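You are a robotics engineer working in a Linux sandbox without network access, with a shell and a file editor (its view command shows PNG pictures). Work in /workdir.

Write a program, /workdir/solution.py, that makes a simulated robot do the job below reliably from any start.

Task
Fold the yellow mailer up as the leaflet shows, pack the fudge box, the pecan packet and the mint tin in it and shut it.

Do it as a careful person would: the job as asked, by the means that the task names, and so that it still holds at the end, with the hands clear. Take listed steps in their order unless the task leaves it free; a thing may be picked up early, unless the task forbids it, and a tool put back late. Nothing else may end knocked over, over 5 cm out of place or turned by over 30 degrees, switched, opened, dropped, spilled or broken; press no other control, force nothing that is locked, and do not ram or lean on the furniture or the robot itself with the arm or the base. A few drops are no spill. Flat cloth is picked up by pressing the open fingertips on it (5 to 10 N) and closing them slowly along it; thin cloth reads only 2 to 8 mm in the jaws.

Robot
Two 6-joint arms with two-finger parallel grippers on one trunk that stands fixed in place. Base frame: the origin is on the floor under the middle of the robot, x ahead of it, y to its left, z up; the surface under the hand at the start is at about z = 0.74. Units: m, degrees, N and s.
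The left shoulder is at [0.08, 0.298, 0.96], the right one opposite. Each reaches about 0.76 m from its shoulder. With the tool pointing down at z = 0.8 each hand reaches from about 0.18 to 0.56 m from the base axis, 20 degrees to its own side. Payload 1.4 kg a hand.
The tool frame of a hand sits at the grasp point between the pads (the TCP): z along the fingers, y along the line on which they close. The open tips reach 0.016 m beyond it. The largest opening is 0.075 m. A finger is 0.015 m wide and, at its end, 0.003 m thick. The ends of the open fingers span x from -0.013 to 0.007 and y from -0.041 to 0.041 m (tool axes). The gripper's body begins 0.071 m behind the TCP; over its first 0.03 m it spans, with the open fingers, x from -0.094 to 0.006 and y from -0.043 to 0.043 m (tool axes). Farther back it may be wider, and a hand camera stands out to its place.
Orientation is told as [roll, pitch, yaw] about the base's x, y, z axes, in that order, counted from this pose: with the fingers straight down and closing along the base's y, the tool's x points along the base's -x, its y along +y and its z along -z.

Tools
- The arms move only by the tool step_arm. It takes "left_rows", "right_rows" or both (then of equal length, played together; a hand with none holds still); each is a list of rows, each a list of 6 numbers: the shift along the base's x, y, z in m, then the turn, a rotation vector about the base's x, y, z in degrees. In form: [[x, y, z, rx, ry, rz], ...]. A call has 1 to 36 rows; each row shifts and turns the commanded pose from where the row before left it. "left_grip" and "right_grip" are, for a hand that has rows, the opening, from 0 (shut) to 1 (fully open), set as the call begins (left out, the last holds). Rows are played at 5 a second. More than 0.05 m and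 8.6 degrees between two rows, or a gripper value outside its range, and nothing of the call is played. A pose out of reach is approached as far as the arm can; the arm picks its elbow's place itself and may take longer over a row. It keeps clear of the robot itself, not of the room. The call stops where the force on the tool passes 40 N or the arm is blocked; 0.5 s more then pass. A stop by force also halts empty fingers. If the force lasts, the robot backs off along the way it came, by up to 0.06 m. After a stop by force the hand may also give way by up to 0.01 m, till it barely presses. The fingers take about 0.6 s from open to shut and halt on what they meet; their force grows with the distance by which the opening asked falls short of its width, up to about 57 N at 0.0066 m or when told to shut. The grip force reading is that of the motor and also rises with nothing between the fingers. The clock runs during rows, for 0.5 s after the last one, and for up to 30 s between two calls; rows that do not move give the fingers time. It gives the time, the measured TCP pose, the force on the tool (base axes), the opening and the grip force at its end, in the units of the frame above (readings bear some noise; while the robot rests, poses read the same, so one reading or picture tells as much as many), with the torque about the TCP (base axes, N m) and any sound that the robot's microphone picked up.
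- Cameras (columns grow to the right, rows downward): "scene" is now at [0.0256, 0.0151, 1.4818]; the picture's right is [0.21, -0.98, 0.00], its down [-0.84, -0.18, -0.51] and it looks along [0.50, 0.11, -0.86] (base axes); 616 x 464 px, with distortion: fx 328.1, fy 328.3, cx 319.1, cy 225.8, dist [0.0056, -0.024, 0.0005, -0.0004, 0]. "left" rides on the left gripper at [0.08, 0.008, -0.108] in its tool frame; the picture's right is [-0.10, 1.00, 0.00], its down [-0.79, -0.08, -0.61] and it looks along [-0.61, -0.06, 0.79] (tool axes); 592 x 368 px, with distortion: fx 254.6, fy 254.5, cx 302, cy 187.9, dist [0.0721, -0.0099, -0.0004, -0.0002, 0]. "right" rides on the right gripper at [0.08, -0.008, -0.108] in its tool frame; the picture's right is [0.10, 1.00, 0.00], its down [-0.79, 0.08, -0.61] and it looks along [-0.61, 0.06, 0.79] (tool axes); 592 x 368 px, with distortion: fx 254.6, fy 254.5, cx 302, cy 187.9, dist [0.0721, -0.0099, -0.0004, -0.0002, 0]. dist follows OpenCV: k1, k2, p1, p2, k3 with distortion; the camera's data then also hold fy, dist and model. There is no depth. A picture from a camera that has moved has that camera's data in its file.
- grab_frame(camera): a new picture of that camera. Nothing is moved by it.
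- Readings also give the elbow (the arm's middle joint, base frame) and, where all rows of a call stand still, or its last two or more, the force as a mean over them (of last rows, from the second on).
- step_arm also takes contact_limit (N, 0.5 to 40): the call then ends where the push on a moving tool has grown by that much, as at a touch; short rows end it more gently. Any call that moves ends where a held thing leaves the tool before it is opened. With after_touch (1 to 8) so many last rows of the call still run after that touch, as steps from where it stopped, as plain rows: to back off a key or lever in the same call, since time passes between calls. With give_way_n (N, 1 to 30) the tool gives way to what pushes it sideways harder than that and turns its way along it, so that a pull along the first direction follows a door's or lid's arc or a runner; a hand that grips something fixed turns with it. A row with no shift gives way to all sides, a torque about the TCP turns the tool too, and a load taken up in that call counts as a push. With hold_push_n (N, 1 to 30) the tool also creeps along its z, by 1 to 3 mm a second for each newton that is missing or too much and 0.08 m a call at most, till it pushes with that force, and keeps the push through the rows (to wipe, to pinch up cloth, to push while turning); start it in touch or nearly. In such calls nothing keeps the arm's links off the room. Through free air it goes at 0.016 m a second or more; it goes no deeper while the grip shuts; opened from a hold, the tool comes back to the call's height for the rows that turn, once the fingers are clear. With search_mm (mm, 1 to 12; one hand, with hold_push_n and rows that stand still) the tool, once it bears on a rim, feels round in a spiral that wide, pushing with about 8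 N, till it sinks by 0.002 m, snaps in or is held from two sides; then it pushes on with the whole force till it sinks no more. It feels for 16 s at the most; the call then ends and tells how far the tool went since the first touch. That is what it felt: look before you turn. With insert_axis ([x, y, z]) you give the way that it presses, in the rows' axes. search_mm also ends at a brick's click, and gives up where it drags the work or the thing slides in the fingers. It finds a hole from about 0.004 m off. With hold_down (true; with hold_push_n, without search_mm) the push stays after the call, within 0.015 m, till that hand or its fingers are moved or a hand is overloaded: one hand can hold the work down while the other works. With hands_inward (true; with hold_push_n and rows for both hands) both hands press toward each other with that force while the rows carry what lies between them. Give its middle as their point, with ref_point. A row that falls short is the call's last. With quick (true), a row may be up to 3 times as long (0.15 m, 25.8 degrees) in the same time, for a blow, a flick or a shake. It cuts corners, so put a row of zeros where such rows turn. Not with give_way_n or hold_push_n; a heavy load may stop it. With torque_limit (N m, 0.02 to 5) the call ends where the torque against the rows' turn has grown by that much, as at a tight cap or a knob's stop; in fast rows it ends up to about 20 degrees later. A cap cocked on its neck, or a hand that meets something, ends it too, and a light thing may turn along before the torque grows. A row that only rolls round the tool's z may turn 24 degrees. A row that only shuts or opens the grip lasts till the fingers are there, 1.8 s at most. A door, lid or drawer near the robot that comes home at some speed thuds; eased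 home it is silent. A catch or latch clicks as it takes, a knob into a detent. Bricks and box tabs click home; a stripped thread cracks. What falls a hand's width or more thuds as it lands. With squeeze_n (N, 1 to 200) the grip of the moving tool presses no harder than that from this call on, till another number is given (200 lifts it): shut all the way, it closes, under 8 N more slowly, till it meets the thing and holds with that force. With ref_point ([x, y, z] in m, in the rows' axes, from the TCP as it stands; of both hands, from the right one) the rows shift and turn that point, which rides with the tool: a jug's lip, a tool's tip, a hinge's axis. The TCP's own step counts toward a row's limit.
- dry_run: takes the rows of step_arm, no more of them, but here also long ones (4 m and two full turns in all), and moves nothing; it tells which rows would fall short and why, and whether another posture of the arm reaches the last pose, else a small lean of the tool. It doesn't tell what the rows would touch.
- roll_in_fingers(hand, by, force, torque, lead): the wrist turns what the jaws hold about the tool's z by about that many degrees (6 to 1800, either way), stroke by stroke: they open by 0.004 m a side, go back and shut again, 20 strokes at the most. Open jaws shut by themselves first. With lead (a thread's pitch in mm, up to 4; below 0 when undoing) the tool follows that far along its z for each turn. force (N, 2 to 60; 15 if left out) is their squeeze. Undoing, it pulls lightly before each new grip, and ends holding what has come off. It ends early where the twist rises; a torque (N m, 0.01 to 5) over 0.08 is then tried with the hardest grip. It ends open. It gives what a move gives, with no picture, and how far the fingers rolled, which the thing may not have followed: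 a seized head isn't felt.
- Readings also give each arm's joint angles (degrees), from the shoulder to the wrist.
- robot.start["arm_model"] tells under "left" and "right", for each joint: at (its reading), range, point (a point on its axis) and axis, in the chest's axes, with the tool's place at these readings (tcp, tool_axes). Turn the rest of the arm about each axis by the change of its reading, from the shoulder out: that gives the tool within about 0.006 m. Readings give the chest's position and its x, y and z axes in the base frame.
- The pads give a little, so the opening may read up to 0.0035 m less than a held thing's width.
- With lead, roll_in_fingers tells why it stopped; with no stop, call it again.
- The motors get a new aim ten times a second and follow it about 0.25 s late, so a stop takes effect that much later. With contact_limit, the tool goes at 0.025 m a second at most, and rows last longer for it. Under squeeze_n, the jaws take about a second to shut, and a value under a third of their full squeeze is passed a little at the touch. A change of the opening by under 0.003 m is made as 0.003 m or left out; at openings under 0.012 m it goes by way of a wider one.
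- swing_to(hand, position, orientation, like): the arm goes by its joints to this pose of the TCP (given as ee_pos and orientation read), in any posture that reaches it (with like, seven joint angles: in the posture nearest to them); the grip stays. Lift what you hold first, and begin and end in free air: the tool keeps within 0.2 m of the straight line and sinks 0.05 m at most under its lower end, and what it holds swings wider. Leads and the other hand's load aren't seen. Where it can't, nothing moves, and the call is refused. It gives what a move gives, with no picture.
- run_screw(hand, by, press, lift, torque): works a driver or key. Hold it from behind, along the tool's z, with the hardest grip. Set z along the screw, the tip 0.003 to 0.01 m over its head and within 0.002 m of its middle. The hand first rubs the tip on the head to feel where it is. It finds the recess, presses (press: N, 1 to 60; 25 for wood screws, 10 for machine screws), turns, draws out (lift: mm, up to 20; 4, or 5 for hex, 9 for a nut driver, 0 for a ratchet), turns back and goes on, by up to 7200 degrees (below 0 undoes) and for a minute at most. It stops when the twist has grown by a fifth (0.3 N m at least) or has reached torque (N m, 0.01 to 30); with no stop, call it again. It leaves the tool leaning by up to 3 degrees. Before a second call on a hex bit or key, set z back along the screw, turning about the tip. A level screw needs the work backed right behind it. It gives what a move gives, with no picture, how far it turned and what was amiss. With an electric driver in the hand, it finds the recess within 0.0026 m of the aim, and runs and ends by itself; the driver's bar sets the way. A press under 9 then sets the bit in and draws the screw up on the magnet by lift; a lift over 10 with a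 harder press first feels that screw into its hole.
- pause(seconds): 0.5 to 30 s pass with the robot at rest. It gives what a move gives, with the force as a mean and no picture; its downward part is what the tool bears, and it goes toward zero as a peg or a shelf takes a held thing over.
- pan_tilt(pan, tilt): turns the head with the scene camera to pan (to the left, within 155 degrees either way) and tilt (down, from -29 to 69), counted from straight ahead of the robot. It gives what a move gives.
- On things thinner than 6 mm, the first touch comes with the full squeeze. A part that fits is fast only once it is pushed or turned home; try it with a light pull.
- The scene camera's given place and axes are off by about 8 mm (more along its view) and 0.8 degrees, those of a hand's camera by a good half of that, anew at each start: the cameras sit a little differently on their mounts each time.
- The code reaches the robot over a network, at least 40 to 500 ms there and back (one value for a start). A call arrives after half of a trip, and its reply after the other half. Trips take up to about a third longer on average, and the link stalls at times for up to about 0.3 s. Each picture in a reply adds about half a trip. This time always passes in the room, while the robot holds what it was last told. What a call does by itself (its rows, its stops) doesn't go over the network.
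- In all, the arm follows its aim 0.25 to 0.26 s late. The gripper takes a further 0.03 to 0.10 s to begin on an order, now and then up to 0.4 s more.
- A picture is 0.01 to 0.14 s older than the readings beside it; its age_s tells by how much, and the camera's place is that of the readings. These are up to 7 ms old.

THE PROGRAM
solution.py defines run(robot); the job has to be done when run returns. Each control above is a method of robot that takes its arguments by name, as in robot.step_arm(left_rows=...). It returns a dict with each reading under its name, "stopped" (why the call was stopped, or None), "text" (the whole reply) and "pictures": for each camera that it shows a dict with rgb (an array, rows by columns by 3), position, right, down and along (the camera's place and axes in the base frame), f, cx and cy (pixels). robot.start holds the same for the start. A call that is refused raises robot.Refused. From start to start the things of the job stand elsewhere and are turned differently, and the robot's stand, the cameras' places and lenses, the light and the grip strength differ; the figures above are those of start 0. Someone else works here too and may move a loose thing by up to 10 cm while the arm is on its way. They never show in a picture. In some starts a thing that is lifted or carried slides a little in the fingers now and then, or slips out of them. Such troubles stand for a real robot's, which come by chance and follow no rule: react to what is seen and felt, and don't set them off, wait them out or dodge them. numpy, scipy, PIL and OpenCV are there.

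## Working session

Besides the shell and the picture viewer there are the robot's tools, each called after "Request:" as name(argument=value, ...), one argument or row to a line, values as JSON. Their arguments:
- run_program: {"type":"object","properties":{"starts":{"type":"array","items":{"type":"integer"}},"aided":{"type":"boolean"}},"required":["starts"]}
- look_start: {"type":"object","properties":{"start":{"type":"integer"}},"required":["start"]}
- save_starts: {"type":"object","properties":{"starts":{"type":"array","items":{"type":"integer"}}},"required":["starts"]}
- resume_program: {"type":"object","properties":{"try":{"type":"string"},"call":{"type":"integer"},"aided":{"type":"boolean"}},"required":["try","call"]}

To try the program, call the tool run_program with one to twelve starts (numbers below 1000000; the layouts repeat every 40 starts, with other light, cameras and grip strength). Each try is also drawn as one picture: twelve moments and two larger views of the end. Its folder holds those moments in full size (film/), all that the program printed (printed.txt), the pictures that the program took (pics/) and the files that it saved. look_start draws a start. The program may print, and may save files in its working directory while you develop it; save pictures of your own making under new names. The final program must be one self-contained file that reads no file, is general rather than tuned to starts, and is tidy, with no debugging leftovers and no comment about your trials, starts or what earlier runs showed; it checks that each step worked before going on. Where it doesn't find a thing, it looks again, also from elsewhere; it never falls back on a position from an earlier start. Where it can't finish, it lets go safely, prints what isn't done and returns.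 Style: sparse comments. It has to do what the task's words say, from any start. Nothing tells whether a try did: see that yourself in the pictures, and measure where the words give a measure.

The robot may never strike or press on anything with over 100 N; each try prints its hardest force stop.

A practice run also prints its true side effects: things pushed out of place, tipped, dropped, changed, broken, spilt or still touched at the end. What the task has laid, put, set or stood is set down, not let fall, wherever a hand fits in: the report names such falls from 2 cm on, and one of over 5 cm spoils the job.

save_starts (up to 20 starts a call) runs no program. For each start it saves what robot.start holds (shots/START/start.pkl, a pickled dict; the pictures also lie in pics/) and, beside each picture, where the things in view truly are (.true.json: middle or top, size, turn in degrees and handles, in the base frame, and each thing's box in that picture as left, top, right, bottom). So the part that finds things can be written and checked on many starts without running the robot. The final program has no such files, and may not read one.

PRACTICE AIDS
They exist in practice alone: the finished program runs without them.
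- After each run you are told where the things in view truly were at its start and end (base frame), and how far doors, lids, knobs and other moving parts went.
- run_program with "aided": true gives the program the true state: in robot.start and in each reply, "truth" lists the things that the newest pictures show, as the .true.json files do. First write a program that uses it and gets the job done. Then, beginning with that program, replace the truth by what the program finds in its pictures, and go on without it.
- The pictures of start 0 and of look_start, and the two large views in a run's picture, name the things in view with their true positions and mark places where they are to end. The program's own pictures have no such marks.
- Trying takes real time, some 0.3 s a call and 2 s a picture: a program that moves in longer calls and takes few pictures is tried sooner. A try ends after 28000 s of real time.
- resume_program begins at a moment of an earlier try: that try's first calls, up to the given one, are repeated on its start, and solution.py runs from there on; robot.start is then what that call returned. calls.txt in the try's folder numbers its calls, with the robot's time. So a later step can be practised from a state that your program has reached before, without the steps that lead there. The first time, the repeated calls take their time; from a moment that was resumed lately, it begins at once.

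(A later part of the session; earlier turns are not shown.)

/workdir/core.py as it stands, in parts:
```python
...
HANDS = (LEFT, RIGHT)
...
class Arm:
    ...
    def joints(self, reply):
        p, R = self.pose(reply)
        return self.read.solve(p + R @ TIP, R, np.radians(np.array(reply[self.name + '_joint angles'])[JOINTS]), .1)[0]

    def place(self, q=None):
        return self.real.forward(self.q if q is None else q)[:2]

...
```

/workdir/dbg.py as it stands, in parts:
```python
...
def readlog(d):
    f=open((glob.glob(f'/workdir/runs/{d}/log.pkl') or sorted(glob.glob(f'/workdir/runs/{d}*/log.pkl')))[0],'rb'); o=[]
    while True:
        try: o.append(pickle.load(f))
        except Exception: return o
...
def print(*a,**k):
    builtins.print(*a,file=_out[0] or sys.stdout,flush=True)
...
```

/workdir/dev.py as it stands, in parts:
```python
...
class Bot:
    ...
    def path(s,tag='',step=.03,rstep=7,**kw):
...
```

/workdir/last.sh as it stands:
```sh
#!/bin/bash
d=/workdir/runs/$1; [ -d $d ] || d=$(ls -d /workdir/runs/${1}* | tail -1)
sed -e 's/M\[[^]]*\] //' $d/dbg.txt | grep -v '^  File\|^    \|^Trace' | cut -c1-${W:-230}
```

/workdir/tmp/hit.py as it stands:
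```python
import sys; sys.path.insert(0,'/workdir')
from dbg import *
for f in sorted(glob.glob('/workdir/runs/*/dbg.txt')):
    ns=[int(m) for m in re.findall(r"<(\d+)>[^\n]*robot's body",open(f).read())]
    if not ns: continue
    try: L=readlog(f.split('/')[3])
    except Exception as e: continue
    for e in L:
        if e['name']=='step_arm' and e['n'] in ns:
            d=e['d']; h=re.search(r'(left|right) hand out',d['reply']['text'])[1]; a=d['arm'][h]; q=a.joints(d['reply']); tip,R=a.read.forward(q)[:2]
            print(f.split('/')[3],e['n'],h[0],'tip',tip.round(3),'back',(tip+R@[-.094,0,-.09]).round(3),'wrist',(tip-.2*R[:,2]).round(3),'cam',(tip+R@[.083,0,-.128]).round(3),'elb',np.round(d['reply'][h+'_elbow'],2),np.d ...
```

```bash
cd /workdir && cat > tmp/lev.py <<'E'
import sys; sys.path.insert(0,'/workdir')
from dbg import *
for run in sys.argv[1:]:
    L=readlog(run); S=[e for e in L if e['name']=='step_arm']; print(run); cnt=0
    for i,e in enumerate(S):
        if e['args'].get('squeeze_n')!=8: continue
        h=[h for h in HANDS if h+'_rows' in e['args']][0]
        def st(e):
            d=e['d']; a=d['arm'][h]; return a.place(a.joints(d['reply'])),a.place(),d['reply'][h+'_grip_width'],d['reply'][h+'_gripper_force']
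        (f0,c0,w0,_),(f1,c1,w1,g1),(f2,c2,w2,g2)=st(S[i-1]),st(e),st(S[i+1])
        y=c2[1][:,1]; s=-np.sign(y[2]); inw=s*c0[1][:,1]
        roll=lambda p: np.degrees(np.arcsin(-s*p[1][2,1]))
        cnt+=1
        if cnt<(5 if 'start1' in run[-6:] else 0) or 'start1'!=run[-6:] or e['n'] in range(180,210):
          print(f"  {e['n']} {h[0]} cmd {roll(c0):.1f} felt {roll(f0):.1f} after {roll(f1):.1f} shift {(f1[0]-f0[0])@inw*1e3:.0f} w {w0*1e3:.0f}>{w1*1e3:.1f}/{g1:.0f}>{w2*1e3:.1f}/{g2:.0f} target {e['args'][h+'_grip']*75:.0f}",'' if g2>2 else 'MISS')
E
python3 tmp/lev.py 105_start1 105_start25 105_start10 105_start5 105_start17
```

```text
105_start1
  78 r cmd -3.1 felt -2.3 after -1.2 shift 0 w 64>55.0/10>34.8/0 target 36 MISS
  85 r cmd -4.4 felt -3.0 after -1.8 shift -1 w 64>51.7/10>45.5/11 target 36 
  89 r cmd -4.4 felt -1.8 after -1.9 shift 7 w 64>45.0/19>45.0/6 target 36 
  114 l cmd -3.1 felt -2.0 after -2.3 shift 5 w 63>52.0/9>36.0/0 target 36 MISS
  183 l cmd -2.7 felt -0.5 after 0.7 shift -5 w 75>50.5/2>51.2/0 target 51 MISS
  190 l cmd -4.0 felt -2.1 after 0.4 shift -8 w 74>50.3/2>49.3/0 target 51 MISS
  197 l cmd -1.4 felt 0.6 after 0.9 shift -1 w 75>52.0/3>50.5/0 target 51 MISS
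  204 l cmd -5.2 felt -3.0 after -0.4 shift -8 w 74>50.5/0>49.5/0 target 51 MISS
105_start25
  96 r cmd -3.1 felt -2.5 after -2.4 shift 4 w 65>53.8/9>37.8/0 target 36 MISS
  103 r cmd -4.4 felt -4.2 after -3.2 shift -1 w 63>46.8/8>43.3/6 target 36 
  107 r cmd -4.4 felt -2.9 after -3.2 shift 6 w 64>46.0/11>42.5/10 target 36 
105_start10
  97 r cmd -3.1 felt -2.3 after -1.8 shift 2 w 64>44.2/5>41.4/6 target 36 
  101 r cmd -3.1 felt -0.5 after -0.7 shift 7 w 64>40.0/7>40.0/7 target 36 
  163 r cmd -3.1 felt -2.1 after -2.5 shift 5 w 64>55.4/8>37.8/0 target 36 MISS
  170 r cmd -4.4 felt -2.7 after -2.5 shift 0 w 64>48.7/3>44.0/8 target 36 
  174 r cmd -4.4 felt -2.6 after -3.0 shift 5 w 64>45.4/9>45.1/6 target 36 
  208 l cmd -2.7 felt -1.5 after -1.4 shift -1 w 75>67.2/6>61.3/9 target 51 
  212 l cmd -2.7 felt -1.2 after -1.6 shift 5 w 75>61.9/6>61.6/6 target 51 
  257 r cmd -2.7 felt -1.2 after 0.6 shift -7 w 74>51.2/2>50.1/0 target 51 MISS
  264 r cmd -4.0 felt -2.2 after -1.5 shift -4 w 74>60.5/6>60.5/6 target 51 
  268 r cmd -4.0 felt -1.1 after -1.4 shift 3 w 75>59.4/9>59.4/8 target 51 
105_start5
  78 r cmd -3.1 felt -2.3 after -2.4 shift 5 w 64>53.8/9>35.4/0 target 36 MISS
  85 r cmd -4.4 felt -2.9 after -2.6 shift -0 w 64>52.2/6>43.4/6 target 36 
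  89 r cmd -4.4 felt -2.3 after -2.5 shift 5 w 64>42.2/10>41.8/6 target 36 
  127 r cmd -3.1 felt -2.0 after -1.8 shift 4 w 64>46.7/6>45.0/8 target 36 
  131 r cmd -3.1 felt -1.2 after -2.5 shift 8 w 64>46.7/8>44.0/10 target 36 
  200 l cmd -2.7 felt -1.2 after -1.1 shift -1 w 75>67.5/6>61.6/10 target 51 
  204 l cmd -2.7 felt -0.9 after -1.2 shift 5 w 74>61.4/12>61.4/12 target 51 
  249 r cmd -2.7 felt -1.3 after -1.4 shift 2 w 75>70.4/8>63.4/3 target 51 
  253 r cmd -2.7 felt -0.7 after -1.5 shift 6 w 75>62.1/9>61.6/7 target 51 
105_start17
  78 l cmd -3.1 felt -1.7 after -1.8 shift 3 w 64>57.0/8>34.6/0 target 36 MISS
  85 l cmd -4.4 felt -1.9 after -2.1 shift 4 w 64>53.1/9>36.8/0 target 36 MISS
  92 l cmd -1.8 felt -0.5 after -1.1 shift 4 w 64>56.6/9>44.9/9 target 36 
  96 l cmd -1.8 felt 0.2 after -1.2 shift 7 w 64>46.9/7>44.1/8 target 36 
  135 r cmd -3.1 felt -2.2 after -2.3 shift 4 w 64>56.1/9>37.9/0 target 36 MISS
  142 r cmd -4.4 felt -2.6 after -2.5 shift 1 w 64>53.5/7>45.4/10 target 36 
  146 r cmd -4.4 felt -2.5 after -3.0 shift 5 w 64>46.5/9>45.9/5 target 36 
  180 l cmd -2.7 felt -1.9 after -2.0 shift 1 w 75>70.6/5>62.3/8 target 51 
  184 l cmd -2.7 felt -0.8 after -2.1 shift 6 w 75>61.6/8>61.5/7 target 51 
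  229 r cmd -2.7 felt -1.4 after -1.3 shift -0 w 74>66.9/6>51.9/0 target 51 MISS
  236 r cmd -4.0 felt -2.6 after -1.7 shift -3 w 74>55.6/7>55.4/7 target 51 
  240 r cmd -4.0 felt -1.3 after -1.6 shift 3 w 74>56.0/7>55.9/6 target 51 
```

```bash
cd /workdir && python3 tmp/hit.py 2>/dev/null | grep '^105' | cut -c1-200; for r in 105_start2 105_start6 105_start5 105_start10 105_start11 104_start10 104_start17; do echo $r; W=200 ./last.sh $r | sed -n '/STEP pack/,/STEP fold_wings/p' | grep -E 'item|STEP|TROUB' | head -17 | sed -E 's/^\[[0-9]+\] //; s/ tilt 0//; s/ \[[^]]*\] [-0-9]+//; s/item //; s/[0-9]+s STEP pack/|/; s/ (box|packet|tin)//g; s/err.*//' | tr '\n' ' ' | cut -c1-400; echo; done
```

```text
105_start11 46 l tip [0.256 0.009 0.758] back [ 0.224 -0.062  0.862] wrist [0.268 0.04  0.955] cam [0.296 0.104 0.87 ] elb [0.14 0.17 1.18] [ 58.  32. 113.  29.  82. -55.] room 4
105_start11 47 l tip [0.256 0.008 0.758] back [ 0.224 -0.062  0.862] wrist [0.268 0.04  0.955] cam [0.296 0.103 0.87 ] elb [0.14 0.17 1.18] [ 58.  32. 113.  29.  82. -55.] room 4
105_start11 639 r tip [ 0.213 -0.055  0.819] back [ 0.253 -0.17   0.865] wrist [ 0.159 -0.167  0.975] cam [ 0.122 -0.07   0.94 ] elb [ 0.06 -0.3   1.22] [ 41.  -5. 167. -18.  76.  95.] room -10
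105_start11 663 l tip [0.265 0.026 0.84 ] back [0.275 0.028 0.969] wrist [ 0.156 -0.052  0.988] cam [ 0.143 -0.057  0.879] elb [0.11 0.16 1.19] [ 68.  28. 103.  61. 131. 105.] room -12
105_start11 672 l tip [0.253 0.039 0.837] back [0.263 0.041 0.967] wrist [ 0.146 -0.042  0.985] cam [ 0.133 -0.047  0.876] elb [0.11 0.17 1.2 ] [ 69.  27. 107.  61. 130. 109.] room -16
105_start5 503 r tip [ 0.219 -0.08   0.819] back [ 0.281 -0.179  0.875] wrist [ 0.176 -0.201  0.971] cam [ 0.119 -0.118  0.927] elb [ 0.06 -0.3   1.22] [ 30.  -5. 164. -12.  65.  68.] room -9
105_start5 527 l tip [0.315 0.061 0.821] back [0.334 0.062 0.95 ] wrist [0.206 0.    0.978] cam [ 0.185 -0.003  0.87 ] elb [0.13 0.2  1.2 ] [ 57.  23. 114.  39. 128.  79.] room 2
105_start5 536 l tip [0.315 0.058 0.822] back [0.333 0.058 0.95 ] wrist [ 0.205 -0.004  0.977] cam [ 0.185 -0.006  0.869] elb [0.13 0.19 1.2 ] [ 57.  24. 113.  40. 129.  80.] room 2
105_start8 43 r tip [ 0.232 -0.258  0.797] back [ 0.22  -0.351  0.887] wrist [ 0.24  -0.259  0.996] cam [ 0.251 -0.177  0.925] elb [ 0.05 -0.3   1.22] [ -0.  -7. 153.  36.  90.  99.] room 4
105_start8 56 r tip [ 0.232 -0.26   0.795] back [ 0.223 -0.353  0.885] wrist [ 0.239 -0.26   0.995] cam [ 0.248 -0.178  0.922] elb [ 0.05 -0.3   1.22] [ -0.  -6. 153.  36.  90.  97.] room 4
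105_start8 69 r tip [ 0.232 -0.259  0.794] back [ 0.223 -0.352  0.884] wrist [ 0.24  -0.26   0.994] cam [ 0.248 -0.177  0.921] elb [ 0.05 -0.3   1.22] [ -0.  -6. 153.  35.  90.  98.] room 4
105_start8 82 r tip [ 0.231 -0.26   0.792] back [ 0.224 -0.353  0.883] wrist [ 0.239 -0.259  0.992] cam [ 0.245 -0.177  0.919] elb [ 0.06 -0.3   1.22] [ -0.  -5. 153.  35.  90.  96.] room 4
105_start8 83 r tip [ 0.232 -0.26   0.792] back [ 0.225 -0.353  0.882] wrist [ 0.239 -0.259  0.992] cam [ 0.246 -0.177  0.919] elb [ 0.06 -0.3   1.22] [ -0.  -5. 153.  35.  90.  96.] room 4
105_start8 96 r tip [ 0.233 -0.258  0.795] back [ 0.223 -0.351  0.885] wrist [ 0.24  -0.258  0.995] cam [ 0.249 -0.176  0.923] elb [ 0.05 -0.3   1.22] [  0.  -6. 153.  36.  90.  98.] room 4
105_start8 97 r tip [ 0.233 -0.258  0.795] back [ 0.223 -0.351  0.885] wrist [ 0.241 -0.258  0.995] cam [ 0.249 -0.176  0.923] elb [ 0.05 -0.3   1.22] [  0.  -6. 153.  36.  90.  98.] room 4
105_start2
| fudge 2.7 fudge 0.41  | pecan 20.7 pecan -0.00  pecan 2.12  pecan 2.04  pecan -0.00  724s TROUBLE pack the pecan is not in the  | pecan 20.7 pecan -0.00  pecan -0.00  pecan -0.00  pecan -0.00  pecan 0.73  pecan 0.33  750s TROUBLE pack the pecan is not in sight lay_in>spot | pecan 20.7 

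105_start6
| fudge 2.7 fudge 0.45  | pecan 20.7 pecan -0.00  pecan 1.78  pecan 2.11  pecan 0.85  | mint 37.7 mint -0.00  mint 1.76  mint 1.50  mint -0.00  885s TROUBLE pack the mint is not in the  | mint 37.7 mint -0.00  mint 0.00  mint -0.00  

105_start5
| fudge 2.7 fudge 0.29  fudge 2.01  fudge 2.35  fudge 0.60  | pecan 20.7 pecan -0.00  pecan 1.74  pecan 2.02  pecan 1.24  | mint 37.7 mint -0.00  mint 1.57  mint 1.53  mint 1.85  799s STEP fold_wings 

105_start10
| fudge 2.7 fudge 0.39  fudge 2.01  fudge 2.12  fudge 2.71  fudge 2.17  fudge 2.06  fudge 0.72  | pecan 20.7 pecan -0.00  pecan 2.00  pecan 2.20  pecan 1.87  | mint 37.7 mint -0.00  mint 1.99  mint 2.06  

105_start11
| fudge 2.7 fudge 0.35  fudge 2.21  fudge 2.09  fudge 0.64  | pecan 20.7 pecan -0.00  pecan 1.94  pecan 1.79  pecan 2.07  | mint 37.7 mint -0.00  mint 1.28  mint 2.24  mint 1.96  mint 2.06  mint 1.77  

104_start10
| fudge 2.7 fudge 0.32  fudge 2.00  fudge 2.13  fudge 2.59  fudge 2.16  fudge 2.22  fudge 0.63  | pecan 20.7 pecan -0.00  pecan 1.97  pecan 2.19  pecan 1.81  | mint 37.7 mint -0.00  mint 1.97  mint 2.07  

104_start17
| fudge 2.7 fudge 0.23  fudge 2.08  fudge 1.98  fudge 0.60  | pecan 20.7 pecan -0.00  pecan 1.78  pecan -0.00  783s TROUBLE pack the pecan is not where it was lay_in>pick | pecan 20.7 pecan -0.00  pecan 1.84  pecan 2.11  pecan 1.61  | mint 37.7 mint -0.00  
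```

```bash
cd /workdir && wc -l core.py see.py sight.py steps.py pack.py job.py dbg.py fake.py full.py && cat core.py
```

```text
  292 core.py
  329 see.py
  173 sight.py
  540 steps.py
  192 pack.py
  227 job.py
   92 dbg.py
   64 fake.py
    6 full.py
 1915 total
import re
from contextlib import suppress

import cv2
import numpy as np
from scipy.spatial.transform import Rotation

LEFT, RIGHT = 'left', 'right'
HANDS = (LEFT, RIGHT)
OTHER = {LEFT: RIGHT, RIGHT: LEFT}
SIGN = {LEFT: -1, RIGHT: 1}
X, Y, Z = np.eye(3)
DOWN = np.diag([-1., 1., -1.])
TIP = np.array([-.002, 0, .016])
JOINTS = [0, 1, 3, 4, 5, 6]
FRICTION = np.radians([.28, 1.05, .82, .7, .7, .75])
STIFFNESS = np.array([80, 80, 80, 10, 10, 10.])
MOST_GIVE = np.radians(8)


class Trouble(Exception):
    pass


class OutOfReach(Trouble):
    pass


class Moved(Trouble):
    pass


def cos(deg):
    return np.cos(np.radians(deg))


def sin(deg):
    return np.sin(np.radians(deg))


def wrap(deg, period=360):
    return (deg + period / 2) % period - period / 2


def unit(v):
    return np.asarray(v, float) / np.linalg.norm(v)


def rotation(v):
    return cv2.Rodrigues(np.asarray(v, float))[0]


def turn(axis, deg):
    return rotation(np.radians(deg) * np.asarray(axis, float))


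def rotvec(R):
    v = np.array([R[2, 1] - R[1, 2], R[0, 2] - R[2, 0], R[1, 0] - R[0, 1]]) / 2
    s = np.linalg.norm(v)
    return v if s < 1e-9 else v * np.arctan2(s, (np.trace(R) - 1) / 2) / s


class Chain:
    """An arm's kinematics; error holds its joints' offsets and the shift and turn of its shoulder."""

    def __init__(self, start, name, error=np.zeros(12)):
        model = start['arm_model'][name]
        chest = np.array(start['chest axes']).T
        C, shoulder = rotation(error[9:]) @ chest, np.array(model['point'][0])
        origin = start['chest position'] + chest @ shoulder + error[6:9]
        self.q0 = np.radians(np.array(model['at'])[JOINTS]) - error[:6]
        self.low, self.high = np.radians(np.array(model['range'])[JOINTS]).T
        self.points = (np.array(model['point'])[JOINTS] - shoulder) @ C.T + origin
        self.axes = [unit(C @ a) for a in np.array(model['axis'])[JOINTS]]
        self.R0 = Rotation.from_matrix(C @ np.array(model['tool_axes']).T).as_matrix()
        self.tip0 = C @ (model['tcp'] - shoulder) + origin + self.R0 @ TIP

    def forward(self, q):
        R, t, axes, points = np.eye(3), np.zeros(3), [], []
        for axis, point, angle in zip(self.axes, self.points, q - self.q0):
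            axes.append(R @ axis)
            points.append(R @ point + t)
            R = R @ rotation(axis * angle)
            t = points[-1] - R @ point
        tip = R @ self.tip0 + t
        return tip, R @ self.R0, np.array(axes), np.cross(axes, tip - points)

    def solve(self, tip, R, q, slack=0., weight=.2):
        low, high = self.low - slack, self.high + slack
        for _ in range(40):
            p, Rq, axes, levers = self.forward(q)
            error = np.r_[tip - p, weight * rotvec(R @ Rq.T)]
            J = np.hstack([levers, weight * axes])
            for _ in range(3):
                dq = np.linalg.solve(J @ J.T + 1e-5 * np.eye(6), J @ error)
                stuck = (q <= low) & (dq < 0) | (q >= high) & (dq > 0)
                if not stuck.any():
                    break
                J[stuck] = 0
            if error @ error < 1e-10 or np.abs(dq).max() < 1e-5:
                break
            q = np.clip(q + dq * min(1, .4 / np.abs(dq).max()), low, high)
        return q, np.linalg.norm(error)

    def nearly(self, tip, R, q):
        """A posture that reaches the point, with the hand turned a little otherwise where it has to be."""
        exact, error = self.solve(tip, R, q)
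        if error > 5e-4:
            exact, error = self.solve(tip, R, q, -.02, .02)
        if error > .005:
            raise OutOfReach(f'a hand cannot reach {np.round(tip, 3)}')
        return exact


class Arm:
    """One arm as its motors read and as it really stands, and the aim that it was last given."""

    def __init__(self, start, name):
        self.name = name
        self.read = self.real = Chain(start, name)
        self.rest(start)

    def rest(self, reply):
        self.command, self.q, self.drag, self.force = self.pose(reply), self.joints(reply), np.zeros(6), np.zeros(6)

    def pose(self, reply):
        R = Rotation.from_euler('xyz', reply[self.name + '_orientation'], degrees=True).as_matrix() @ DOWN
        return np.array(reply[self.name + '_ee_pos']), R

    def joints(self, reply):
        p, R = self.pose(reply)
        return self.read.solve(p + R @ TIP, R, np.radians(np.array(reply[self.name + '_joint angles'])[JOINTS]), .1)[0]

    def place(self, q=None):
        return self.real.forward(self.q if q is None else q)[:2]

    def posture(self, tip, R):
        for seed in (self.q, np.radians([0, 40, 80, 40, 90, 0]), np.radians([0, 40, 60, 40, 90 + 40 * SIGN[self.name], 0])):
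            q, error = self.real.solve(tip, R, seed)
            if error < 5e-4:
                return q
        raise OutOfReach(f'the {self.name} hand cannot reach {np.round(tip, 3)}')

    def room(self, q):
        """How far a posture is from the joints' ends in degrees, and from the robot's body in like measure."""
        tip, R = self.read.forward(q)[:2]
        wrist, camera, *corners = tip + np.array([(0, 0, -.2), (.083, 0, -.128), (-.094, -.043, -.11), (-.094, .043, -.11)]) @ R.T
        gaps = (max(tip[0] - .21, min(tip[0] - .1, abs(tip[1]) - .17)), max(wrist[0] - .185, abs(wrist[1]) - .45), max(camera[0] - .14, abs(camera[1]) - .42),
                max(camera[0] - .18, abs(camera[1]) - .2, camera[2] - .865), np.linalg.norm((wrist - self.read.points[0])[:2]) - .175,
                *[max(x - .175, abs(y) - .2, z - .915) for x, y, z in corners])
        return min(np.degrees(np.r_[q - self.real.low, self.real.high - q, q[2] - .4, 1.1 + SIGN[self.name] * q[0]]).min(), 400 * min(gaps))

    def margin(self, poses):
        try:
            q, least = self.posture(*poses[0][:2]), 90
        except OutOfReach:
            return -1
        for pose in poses:
            q, error = self.real.solve(*pose[:2], q)
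            least = min(least, self.room(q) if error < 5e-4 else -1)
        return least

    def aim(self, q, drag, force):
        """The TCP command that holds posture q against the joints' friction and pushes with this force."""
        axes, levers = self.real.forward(q)[2:]
        give = np.hstack([levers, axes]) @ force / STIFFNESS
        q = q + FRICTION * drag + give / max(1, np.abs(give).max() / MOST_GIVE)
        tip, R = self.read.forward(np.clip(q, self.read.low + .002, self.read.high - .002))[:2]
        return tip - R @ TIP, R


class Body:
    """Moves the fingertips along waypoints (tip, axes, force); None keeps what was."""

    def __init__(self, robot):
        self.robot = robot
        self.reply = robot.start
        self.loaded, self.sounds = False, ''
        self.arm = {h: Arm(robot.start, h) for h in HANDS}

    def call(self, name, **args):
        reply = getattr(self.robot, name)(**args)
        self.reply = {**self.reply, **reply}
        self.sounds += ''.join(re.findall('heard:.*', reply['text']))
        return self.reply

    def felt(self, hand):
        arm = self.arm[hand]
        return arm.place(arm.joints(self.reply))

    def tip(self, hand):
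        return self.felt(hand)[0]

    def trace(self, hand, waypoints, step):
        arm = self.arm[hand]
        q, (tip, R), force, track = arm.q, arm.place(), arm.force, []
        for waypoint in waypoints:
            goal = [old if new is None else np.array(new, float) for new, old in zip(list(waypoint) + [None] * 2, (tip, R, force))]
            swing, goal[2] = rotvec(goal[1] @ R.T), np.r_[goal[2], 0, 0, 0][:6]
            n = int(max(np.linalg.norm(goal[0] - tip) / step, np.linalg.norm(swing) / .1, np.linalg.norm(goal[2] - force) / 3) - .01) + 1
            for u in np.arange(1, n + 1) / n:
                q = arm.real.nearly(tip + u * (goal[0] - tip), rotation(u * swing) @ R, q)
                track.append((q, force + u * (goal[2] - force)))
            tip, R, force = goal
        return track

    def move(self, hand, *waypoints, step=.03, hold=0, **options):
        return self.play({hand: self.trace(hand, waypoints, step)}, hold, **{(f'{hand}_grip' if k == 'grip' else k): v for k, v in options.items()})

    def follow(self, hand, waypoints):
        """Leads the fingertips against a resistance: the aim runs ahead by what they have stayed behind."""
        lead = np.zeros(3)
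        for tip, R, force in waypoints:
            self.move(hand, (tip + lead, R, force), step=.006)
            self.say('follow '+str(np.round(self.R.T@(tip-self.tip(hand))*1e3).astype(int)), hand)
            lead = np.clip(lead + .7 * (tip - self.tip(hand)), -.03, .03)

    def swing(self, hand, tip, R, shift=0):
        """The way to a pose, or to a place so far from it, by the joints, as a track."""
        arm = self.arm[hand]
        goal = arm.real.nearly(tip + shift, R, arm.posture(tip, R))
        start, R0 = arm.place()
        n = int(max(np.abs(goal - arm.q).max() / .13, np.linalg.norm(tip + shift - start) / .04, np.linalg.norm(rotvec(R @ R0.T)) / .12)) + 1
        return [(arm.q + (goal - arm.q) * k / n, np.zeros(6)) for k in range(1, n + 1)]

    def glide(self, hand, tip, R):
        """Like a swing, but the fingertips keep to the straight line."""
        arm, track = self.arm[hand], self.swing(hand, tip, R)
        line = np.linspace(arm.place()[0], tip, len(track) + 1)[1:]
        return [(arm.real.nearly(point, arm.place(q)[1], q), force) for point, (q, force) in zip(line, track)]

    def play(self, tracks, hold=0, patience=3, **options):
        """Plays tracks of postures and pushes; tells whether they ran to their end without the touch that was asked for."""
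        length = max(map(len, tracks.values())) + hold
        states = {h: [(self.arm[h].q, self.arm[h].drag, self.arm[h].force, self.arm[h].command)] for h in tracks}
        for i in range(length):
            new = {}
            for h, track in tracks.items():
                q, force = track[min(i, len(track) - 1)]
                last = states[h][-1]
                drag = np.clip(last[1] + (q - last[0]) / np.radians(.15), -1, 1)
                p, R = self.arm[h].aim(q, drag, force)
                new[h] = q, drag, force, p - last[3][0], rotvec(R @ last[3][1].T)
            parts = int(max(max(np.linalg.norm(s[3]) / .049, np.linalg.norm(s[4]) / .146) for s in new.values())) + 1
            for h, (q, drag, force, shift, swing) in new.items():
                for _ in range(parts):
                    p, R = states[h][-1][3]
                    states[h].append((q, drag, force, (p + shift / parts, rotation(swing / parts) @ R)))
        count = len(next(iter(states.values()))) - 1
        for first in range(0, count, 36):
            last = min(first + 36, count)
            for h, track in states.items():
                poses = [s[3] for s in track[first:last + 1]]
                options[h + '_rows'] = [np.r_[b[0] - a[0], np.degrees(rotvec(b[1] @ a[1].T))].tolist() for a, b in zip(poses, poses[1:])]
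                arm = self.arm[h]
                arm.q, arm.drag, arm.force, arm.command = track[last]
            text, stopped = map(self.call('step_arm', **options).get, ('text', 'stopped'))
            slipped = re.search(r'row (\d+).*left the tool', text)
            if stopped or slipped:
                self.halted(tracks)
            paused = not self.loaded and slipped or not stopped and re.search(r'row (\d+):[^;]*; short by 0.0(0[0-4])? m and [0-4]\.', text)
            if paused and patience:
                done = min(first + int(paused[1]), count)
                for h, track in states.items():
                    arm = self.arm[h]
                    arm.q, arm.drag, arm.force, arm.command = *track[done][:3], arm.pose(self.reply) if slipped else track[done][3]
                return self.play({h: [(s[0], s[2]) for s in track[done:]] for h, track in states.items()}, 0, patience - 1, **options)
            if 'out of reach' in text:
                for h in tracks:
                    self.arm[h].rest(self.reply)
                raise Trouble('a move fell short')
            if stopped and 'contact_limit' not in options:
                raise Trouble(stopped)
            if stopped:
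                return False
        return True

    def halted(self, moving):
        """A stop leaves the aims of both hands where the hands are; one that was holding takes its aim up again."""
        for hand in moving:
            self.arm[hand].rest(self.reply)
        for hand in set(HANDS) - set(moving):
            self.arm[hand].command = self.arm[hand].pose(self.reply)
            if self.arm[hand].force.any():
                self.move(hand, (None,))

    def settle(self, hand):
        """Gives a hand in free air its aim anew, since stops and rows that fall a little short shift it."""
        p, R = self.arm[hand].command
        with suppress(self.robot.Refused):
            self.call('swing_to', hand=hand, position=p.tolist(), orientation=Rotation.from_matrix(R @ DOWN).as_euler('xyz', degrees=True).tolist(),
                      like=list(self.reply[hand + '_joint angles']))
```

```bash
cd /workdir && cat job.py && cat full.py && cat dbg.py
```

```text
from pack import *


def wing_grip(hand, bent, lid, lean=54):
    s = SIGN[hand]
    R, t = fold({'back': 89, 'lid': lid, hand + ' wing': bent})[hand + ' wing']
    return MM * (t + R @ [120 * s, 186, 0]), hand_axes(R @ (s * X * cos(lean) + Y * sin(lean)), -R @ Y), R[:, 2]


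def outside(panel, x, depth, lid, flap=0):
    """A point on the outer face of the lid or its flap, so far from the crease, and the way into that face."""
    R, t = fold({'back': 89, 'lid': lid, 'flap': flap})[panel]
    return MM * (t + R @ [x, PANELS[panel][1][1] + depth, -2.5]), R[:, 2]


class Job(Packer):
    def __init__(self, robot):
        super().__init__(robot)
        self.holder, self.items = None, {}

    def both(self, ways, hold=0, step=.03, **options):
        self.play({h: self.trace(h, way, step) for h, way in ways.items()}, hold, **options)

    def leave_wing(self, hand, width):
        self.move(hand, (None, None, 0 * Z), grip=width / .075, hold=3)
        tip, R = self.arm[hand].place()
        tip = tip - .035 * R[:, 2]
        self.move(hand, (tip,), (tip + self.vector(hand, .06, .005, .01),), (self.point(hand, 200, -50, 150), self.axes(hand, 45, -50)), step=.02)

    def fold_wings(self):
        """Folds both wings in, brings the lid down till they are in the box, and creases it."""
        def wing(hand, bent, lid):
            tip, R, inward = wing_grip(hand, bent, lid)
            if hand == LEFT and bent > 55:
                R = turn(unit(np.cross(inward, -R[:, 2])), (bent - 55) * .68) @ R
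                tip = tip + .0085 * unit(R[:, 1] * (R[:, 1] @ inward))
            return *self.placed((tip, R)), self.R @ inward * bent * .03 - 1.5 * Z

        def on_lid(lid, push):
            tip, inward = outside('lid', -20, 75, lid)
            return *self.placed((tip, hand_axes(slope(55, 180), -X))), push * self.R @ inward
        self.centre()
        start = [*[self.angles[h + ' wing'] for h in HANDS], self.angles['lid']]
        grips = {h: wing(h, start[k], start[2])[:2] for k, h in enumerate(HANDS)}
        self.approach(lambda: {h: self.swing(h, tip, R, -.06 * R[:, 2]) for h, (tip, R) in grips.items()}, left_grip=.5, right_grip=.5)
        self.both({h: [grips[h]] for h in HANDS}, 1, .012)
        self.both({h: [(None,)] for h in HANDS}, 4, left_grip=0, right_grip=0, squeeze_n=200)
        self.say('pinched', *HANDS)
        for hand in HANDS:
            self.check_hold(hand, hand + ' wing')
        self.doubts.update({'left wing': 30, 'right wing': 30, 'lid': 20})
        for stages, options in (([start, (54, 54, 0)], {}), ([(56, 56, 0), (97, 93, 0)], {'left_grip': .02 / .075}), ([(97, 93, 0), (97, 93, 42)], {})):
            self.both({h: [wing(h, stage[k], stage[2]) for stage in between(stages, (5, 5, 3))] for k, h in enumerate(HANDS)}, 1, **options)
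            self.say('folded', *HANDS)
        self.press(RIGHT, 1.5)
        self.leave_wing(LEFT, .03)
        tip, R, inward = on_lid(40, 1)
        self.move(LEFT, (self.point(LEFT, 170, 30, 170), R), (tip - .025 * inward,), grip=0)
        self.move(LEFT, on_lid(40, 0), on_lid(43, 1), step=.008, hold=1)
        self.say('on', *HANDS)
        self.leave_wing(RIGHT, .018)
        self.move(LEFT, *[on_lid(lid, lid / 25) for lid in range(48, 89, 5)], on_lid(88, 5), hold=2)
        self.say('down', LEFT)
        self.move(LEFT, *[on_lid(lid, 0) for lid in range(83, 30, -7)], (self.point(LEFT, 150, 40, 180),))
        self.expect('lid', 62, 5)
        for hand in HANDS:
            self.expect(hand + ' wing', 88, 30)
        self.away()
        self.locate()
        self.say('wings')
        for hand in HANDS:
            if self.angles[hand + ' wing'] < 55:
                raise Trouble(f'the {hand} wing is not in the box')
            self.expect(hand + ' wing', 88)

    def brace(self):
        """Plants the left fingertips on the table behind the box, as a stop for it."""
        tip, R = self.placed((MM * np.array([30, 87, 3]), hand_axes(slope(50, 182), -X)))
        self.hover(LEFT, tip, R, 0, self.vector(LEFT, -.006, .02, .1))
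        self.move(LEFT, (tip + self.vector(LEFT, -.006, .012, .022), R), (tip + self.vector(LEFT, -.006, -.005, .02),), step=.015)
        self.move(LEFT, (tip,), *[(None, None, -push * Z) for push in range(1, 6)], (None, None, -12 * Z), step=.004, hold=1)
        self.say('planted', LEFT)
        self.move(LEFT, (None, None, self.vector(LEFT, 0, -2, -15)), hold=1)
        self.holder = LEFT

    def see_lid(self):
        """Finds the angles of the lid and its flap from the side."""
        tip, R = self.vantage(RIGHT, self.point(RIGHT, 40, -20, 70), self.vector(RIGHT, *slope(70, 0)), self.vector(RIGHT, 1, 0, 0), .14)
        corner = self.point(RIGHT, 135, -130, 170)
        self.play({RIGHT: self.glide(RIGHT, corner, R)})
        self.move(RIGHT, (tip,), grip=1, hold=1)
        self.settle(RIGHT)
        view = self.look(RIGHT)
        self.move(RIGHT, (corner,))
        view.hide_hand(view.tip, view.tool, self.width(RIGHT))
        evidence, box = view.evidence(), Shape(view, self.t, self.yaw(), self.angles)
        fits = [box.changed(angles={'lid': lid, 'flap': flap}).slid(evidence, 16) for lid in range(24, 93, 4) for flap in range(0, 111, 10)]
        shape = max(fits, key=lambda fit: fit[0])[1]
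        shape = shape.fitted(shape.angles, {'lid': 3, 'flap': 6})
        share = shape.score(evidence) / (evidence[cv2.dilate(shape.mask(), np.ones((61, 61))) > 0] > 0).sum()
        self.note('lid', shape.angles['lid'], shape.angles['flap'], self.R.T @ (shape.t - self.t) * 1000, shape.yaw - self.yaw(), share)
        self.say('looked')
        for panel in ('lid', 'flap'):
            self.expect(panel, shape.angles[panel], 15)
        if share < .65 or apart(shape, self.t, self.yaw()) > 35:
            raise Moved('the box has moved')
        self.t = self.t + self.R[:, 1] * ((shape.t - self.t) @ self.R[:, 1])
        return self.angles['lid'], self.angles['flap']

    def in_front(self, y, z, push=0, down=0):
        return self.point(RIGHT, -12, y, z), self.axes(RIGHT, 47, -44, (-1, -.5, 0)), self.vector(RIGHT, 0, push, -down)

    def on_flap(self, lid, flap, push=0):
        """The right fingertips on the flap's outer face, pushing into it."""
        _, y, z = outside('flap', 0, 43, lid, flap)[0] / MM
        return self.in_front(y + 3 * cos(lid + flap), z + 1, -push * cos(lid + flap), push * sin(lid + flap))

    def bend_flap(self):
        """Bends the flat flap by pressing it down over the front wall."""
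        lid = self.angles['lid']
        self.hover(RIGHT, *self.on_flap(lid, -15)[:2], 0, .03 * Z)
        self.move(RIGHT, *[self.on_flap(*stage) for stage in between([(lid, -15, 0), (lid, 0, 1), (86, 0, 1.5), (86, 20, 3.5), (84, 60, 5.5)], (4, 7, 2))], hold=1)
        self.say('bent', *HANDS)
        self.move(RIGHT, self.in_front(-110, 75), self.in_front(-135, 100), step=.015)
        self.expect('lid', 68)
        self.expect('flap', 21)

    def crease_flap(self):
        """Catches the flap's edge on the back of the fingers and pushes it well in, which leaves it bent by half and the lid high."""
        _, y, z = outside('flap', 0, 58, self.angles['lid'], self.angles['flap'])[0] / MM
        z -= 24
        self.hover(RIGHT, *self.in_front(y - 26, z)[:2], 0, self.vector(RIGHT, .02, -.01, .05))
        self.move(RIGHT, self.in_front(y - 26, z), self.in_front(y - 8, z), step=.015)
        self.say('before', RIGHT)
        stages = between([(y - 8, z, 0), (y - 4, z - 3, 3), (max(y, -100), 64, 6), (-78, 64, 6), (-64, 72, 5), (-54, 73, 5)], (7, 10, 3))
        self.follow(RIGHT, [self.in_front(*stage) for stage in stages])
        self.move(RIGHT, self.in_front(-73, 92, 3), self.in_front(-85, 116), self.in_front(-120, 125), step=.008)

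    def astride(self, y, z, push=0, down=0, roll=21):
        """Open jaws over the flap's crease, placed by the fingertip that is in front."""
        across = np.array([0, cos(roll), sin(roll)])
        R = hand_axes(self.R @ (np.cross(X, across) * cos(32) + X * sin(32)), self.R @ X)
        return self.point(RIGHT, *([18, y + 1, z + 4] + 27 * across)), R, self.vector(RIGHT, 0, push, -down)

    def tuck_flap(self):
        """One finger pushes the bent flap in over the front wall while the other brings the lid down."""
        def on_face(lid, flap, push=0):
            return self.astride(*outside('flap', 0, 44, lid, flap)[0][1:] / MM, push, push / 2)
        lid, flap = self.angles['lid'], self.angles['flap']
        self.hover(RIGHT, *on_face(lid, flap - 25)[:2], .054, self.vector(RIGHT, .01, -.01, .03))
        self.move(RIGHT, on_face(lid, flap - 25), on_face(lid, flap - 8), step=.01)
        self.say('before', RIGHT)
        stages = between([(lid, flap - 8, 0), (lid + 2, flap + 15, 1), (52, 92, 3), (54, 116, 3.5)], (4, 10, 5))
        inside = (-39, 81, 3.5, 2.5), (-41, 77, 3.5, 3.5), (-45, 75, 3, 6), (-50, 74, 2, 8, 15), (-55, 74, 1, 8, 8)
        self.follow(RIGHT, [*[on_face(*stage) for stage in stages], *[self.astride(*stage) for stage in inside]])
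        self.lift(RIGHT, self.vector(RIGHT, 0, -.008, .015), self.vector(RIGHT, .02, -.02, .09))

    def press_lid(self):
        at = self.in_front
        self.hover(RIGHT, *at(-28, 135)[:2], 0, 0)
        self.move(RIGHT, at(-30, 100, 0, 2), at(-34, 70, 0, 5), at(-34, 70, 0, 12), step=.008, hold=3)
        self.say('shut', *HANDS)
        self.lift(RIGHT, .01 * Z, .07 * Z)

    def shut(self):
        self.brace()
        for _ in range(10):
            lid, flap = self.see_lid()
            if lid > 85 and flap > 45:
                break
            step = self.press_lid if flap > (62 if lid > 76 else 80) else self.bend_flap if flap < 10 else self.tuck_flap if flap > 40 and lid < 61 else self.crease_flap
            step()
        else:
            raise Trouble('the flap does not go in')
        self.lift(LEFT, self.vector(LEFT, .03, .01, .1))
        self.holder = None
        self.away()

    def recover(self):
        """Opens the hands where they are, takes them clear and looks where the mailer has got to."""
        low = [hand for hand in HANDS if self.tip(hand)[2] < .97]
        loaded, self.loaded, self.holder = self.loaded, False, None
        for hand in low:
            self.arm[hand].q, self.arm[hand].force = self.arm[hand].joints(self.reply), np.zeros(6)
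        for hand in low:
            with suppress(Trouble):
                if loaded and self.width(hand) > .038 and self.reply[hand + '_gripper_force'] > 5:
                    self.move(hand, ([*self.tip(hand)[:2], TABLE + .008],), step=.005, contact_limit=8)
            with suppress(Trouble):
                self.move(hand, (None,), hold=1)
                self.move(hand, (None,), grip=min(self.width(hand) + .025, .075) / .075, squeeze_n=200, hold=3)
        for hand in low:
            for shift in (-.03 * self.felt(hand)[1][:, 2], .06 * Z):
                with suppress(Trouble):
                    self.lift(hand, shift)
        self.away()

    def insist(self, step, *args, tries=5):
        for attempt in range(tries):
            try:
                if attempt and step != self.survey:
                    self.locate()
                self.note('STEP', step.__name__, *args)
                return step(*args)
            except Trouble as trouble:
                self.note('TROUBLE', step.__name__, trouble, self.where())
                if attempt == tries - 1:
                    raise
                self.recover()

    def work(self):
        self.call('pan_tilt', pan=0, tilt=60)
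        self.insist(self.survey)
        self.surveyed()
        self.insist(self.clear_table)
        for wall in ('front', 'back'):
            self.insist(self.raise_wall, wall)
        for hand in HANDS:
            self.insist(self.fold_ears, hand)
        for step in (self.fold_left_side, self.fold_right_side, self.centre):
            self.insist(step)
        floor = 2 * HALF
        for name, size in ITEMS.items():
            self.insist(self.pack, name, floor)
            floor += size[2]
        self.insist(self.fold_wings)
        self.insist(self.shut)
import sys; sys.path.insert(0,'/workdir')
from dbg import *
from job import *
class B(Dbg,Job): pass
def run(robot):
    b=B(robot); b.dinit(); b.guarded(b.work)
import sys,pickle,glob,os,time,traceback,datetime
from core import *
from dev import tsum,SH
np.set_printoptions(precision=4,suppress=True,linewidth=200)
def readlog(d):
    f=open((glob.glob(f'/workdir/runs/{d}/log.pkl') or sorted(glob.glob(f'/workdir/runs/{d}*/log.pkl')))[0],'rb'); o=[]
    while True:
        try: o.append(pickle.load(f))
        except Exception: return o
_out=[None]
import builtins
def print(*a,**k):
    builtins.print(*a,file=_out[0] or sys.stdout,flush=True)
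class Dbg:
    def dinit(s,resume=None):
        s.n=0; s.log=open('log.pkl','wb'); s.fake=type(s.robot).__name__=='Fake'; s.digest=[]; s.wall0=datetime.datetime.now()
        if not s.fake: _out[0]=open('dbg.txt','w')
        if isinstance(resume,list):
            def gap(r):
                e=[e for e in readlog(r[0]) if e['n']<=r[1]][-1]['d']
                return np.abs(np.array(e['start']['chest position'])-s.robot.start['chest position']).sum()*1e3+sum(np.abs(np.array(e['reply'][h+'_ee_pos'])-s.robot.start[h+'_ee_pos']).sum()*1e3 for h in HANDS)+abs(e['reply']['time']-s.robot.start['time'])/20
            resume=min(resume,key=gap); print('resumed',resume)
        if resume:
            L=readlog(resume[0]); last=[e for e in L if e['n']<=resume[1] and e['name']!='state' or e['n']==resume[1] and len(resume)>2 and e['args']==resume[2]][-1]
            last=[e for e in L if e['n']<=resume[1]][-1] if len(resume)==2 else last
            pickle.dump(last,s.log)
            s.__dict__.update(last['d']); s.n=resume[1]; s.digest=[]
            b=glob.glob(f'/workdir/runs/{resume[0]}*/backdrop.pkl')
            if b: s.backdrop=pickle.load(open(b[0],'rb')); pickle.dump(s.backdrop,open('backdrop.pkl','wb'))
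            if s.fake:
                for h in HANDS: s.robot.c[h]=list(s.arm[h].command); s.robot.q[h]=s.arm[h].q
    def dump(s,name='state',a=None):
        d={k:v for k,v in s.__dict__.items() if k not in('robot','log','n','fake','backdrop','digest','wall0') and not callable(v)}; d['reply']={k:v for k,v in s.reply.items() if k not in('pictures','arm_model')}
        pickle.dump(dict(n=s.n,name=name,args=a,d=d),s.log); s.log.flush()
    def call(s,name,**a):
        r=super().call(name,**a); s.n+=1
        s.dump(name,a)
        if name=='grab_frame' and not s.fake:
            p=r['pictures'][a['camera']]; pickle.dump(p,open(f"p{s.n:03d}_{a['camera']}.pkl",'wb'))
        ex=' '.join(l for l in r['text'].split('\n') if not l.startswith(('time','left_','right_','chest','head','left joints','right joints')))
        ex=re.sub(r'stops so far: \d+, the hardest at \d+ N','',ex)
        if ex.strip() and name!='grab_frame': print(f'  <{s.n}>',ex[:200])
        return r
    def say(s,tag,*hs):
        o=f'[{s.n}] {tag} '
        for h in hs:
            t=s.tip(h); e=s.arm[h].place()[0]-t; F=np.array(s.reply[h+'_force'])
            if hasattr(s,'R'): t,e,F=s.R.T@(t-s.t),s.R.T@e,s.R.T@F
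            o+=f'{h[0]}{np.round(t*1e3).astype(int)} e{np.round(e*1e3).astype(int)} F{np.round(F).astype(int)} w{s.reply[h+"_grip_width"]*1e3:.1f}/{s.reply[h+"_gripper_force"]:.0f} '.replace('  ',' ').replace('  ',' ').replace('[ ','[')
        print(o,'|',tsum(s.reply)); s.dump()
    def truthpose(s):
        for t in s.reply.get('truth',[]):
            if t['name']=='yellow mailer': return np.array([*t['centre'][:2],.74]),turn(Z,t['yaw'])
    def surveyed(s):
        s.gauge=(np.zeros(3),np.eye(3))
        if s.truthpose(): t,R=s.truthpose(); G=s.R@R.T; s.gauge=(s.t-G@t,G); s.note('SURVEY gauge',(s.t-t)*1e3,np.degrees(rotvec(G))[2:],'foot',s.foot[:,:2].ravel())
        pickle.dump(s.backdrop,open('backdrop.pkl','wb'))
    def note(s,*a):
        o=f"[{s.n}] {s.reply.get('time',0):.0f}s "+' '.join(str(np.round(np.array(x,float),2) if isinstance(x,(tuple,np.ndarray)) else x) for x in a); print(o); s.dump('state',str(a[0]))
        if a[0] in('TROUBLE','END'): s.digest.append(o+' | '+tsum(s.reply))
    def seen(s,shape,share):
        o=f'[{s.n}] see q{share:.2f} '
        if s.truthpose() and hasattr(s,'gauge'):
            t,R=s.truthpose(); t,R=s.gauge[0]+s.gauge[1]@t,s.gauge[1]@R
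            e=R.T@(shape.t-t)*1e3; a=wrap(shape.yaw-np.degrees(np.arctan2(R[1,0],R[0,0]))); o+=f'err({e[0]:.1f},{e[1]:.1f},{a:.1f}) '
            if np.linalg.norm(e)+2*abs(a)>9: s.digest.append(o)
        o+=f'moved {np.linalg.norm(shape.t-s.t)*1e3:.0f}/{wrap(shape.yaw-s.yaw()):.0f} '+' '.join(f'{SHORT[n]}~{shape.angles[n]:.0f}' for n,d in s.doubts.items() if d>5)
        print(o,'|',tsum(s.reply))
    def seen_item(s,name,score,middle,yaw):
        o=f'[{s.n}] item {name} {score:.2f} {middle[:2].round(3)} {yaw:.0f}'
        for t in s.reply.get('truth',[]):
            if t['name']==name: o+=f" err{np.round((middle-s.gauge[0]-s.gauge[1]@t['centre'])[:2]*1e3)} {wrap(yaw-t['yaw'],180):.0f} tilt {t['tilt']}"
        print(o)
    def guarded(s,f,*a):
        try: f(*a)
        except Exception as e:
            traceback.print_exc(file=_out[0] or sys.stdout,limit=-3); s.digest.append(f'[{s.n}] FAILED {e!r}')
        s.note('END',s.wall0.strftime('%H:%M:%S'),datetime.datetime.now().strftime('%H:%M:%S'))
        builtins.print('DIGEST\n'+'\n'.join(x[:170] for x in s.digest[-8:]))
NAMES={'front wall':'front','back wall':'back','lid':'lid','tuck flap':'flap'}
for h in HANDS: NAMES.update({f'{h} front ear':f'{h} front ear',f'{h} back ear':f'{h} back ear',f'{h} outer wall':f'{h} wall',f'{h} wall top':f'{h} rim',f'{h} inner wall':f'{h} liner',f'{h} lid wing':f'{h} wing'})
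SHORT={v:SH[k] for k,v in NAMES.items()}
def where(s): return '>'.join(f.name for f in traceback.extract_tb(sys.exc_info()[2])[2:])
Dbg.where=where
def rest_of_work(s,first):
    real=s.insist; on=[False]
    def insist(step,*a,**k):
        on[0]|=(step.__name__,*a)[:len(first.split())]==tuple(first.split())
        if on[0]: return real(step,*a,**k)
    s.insist=insist; s.surveyed=lambda:None; call=s.call; s.call=lambda n,**k: call(n,**k) if n!='pan_tilt' else None
    s.work(); del s.insist,s.surveyed,s.call
Dbg.rest_of_work=rest_of_work
```

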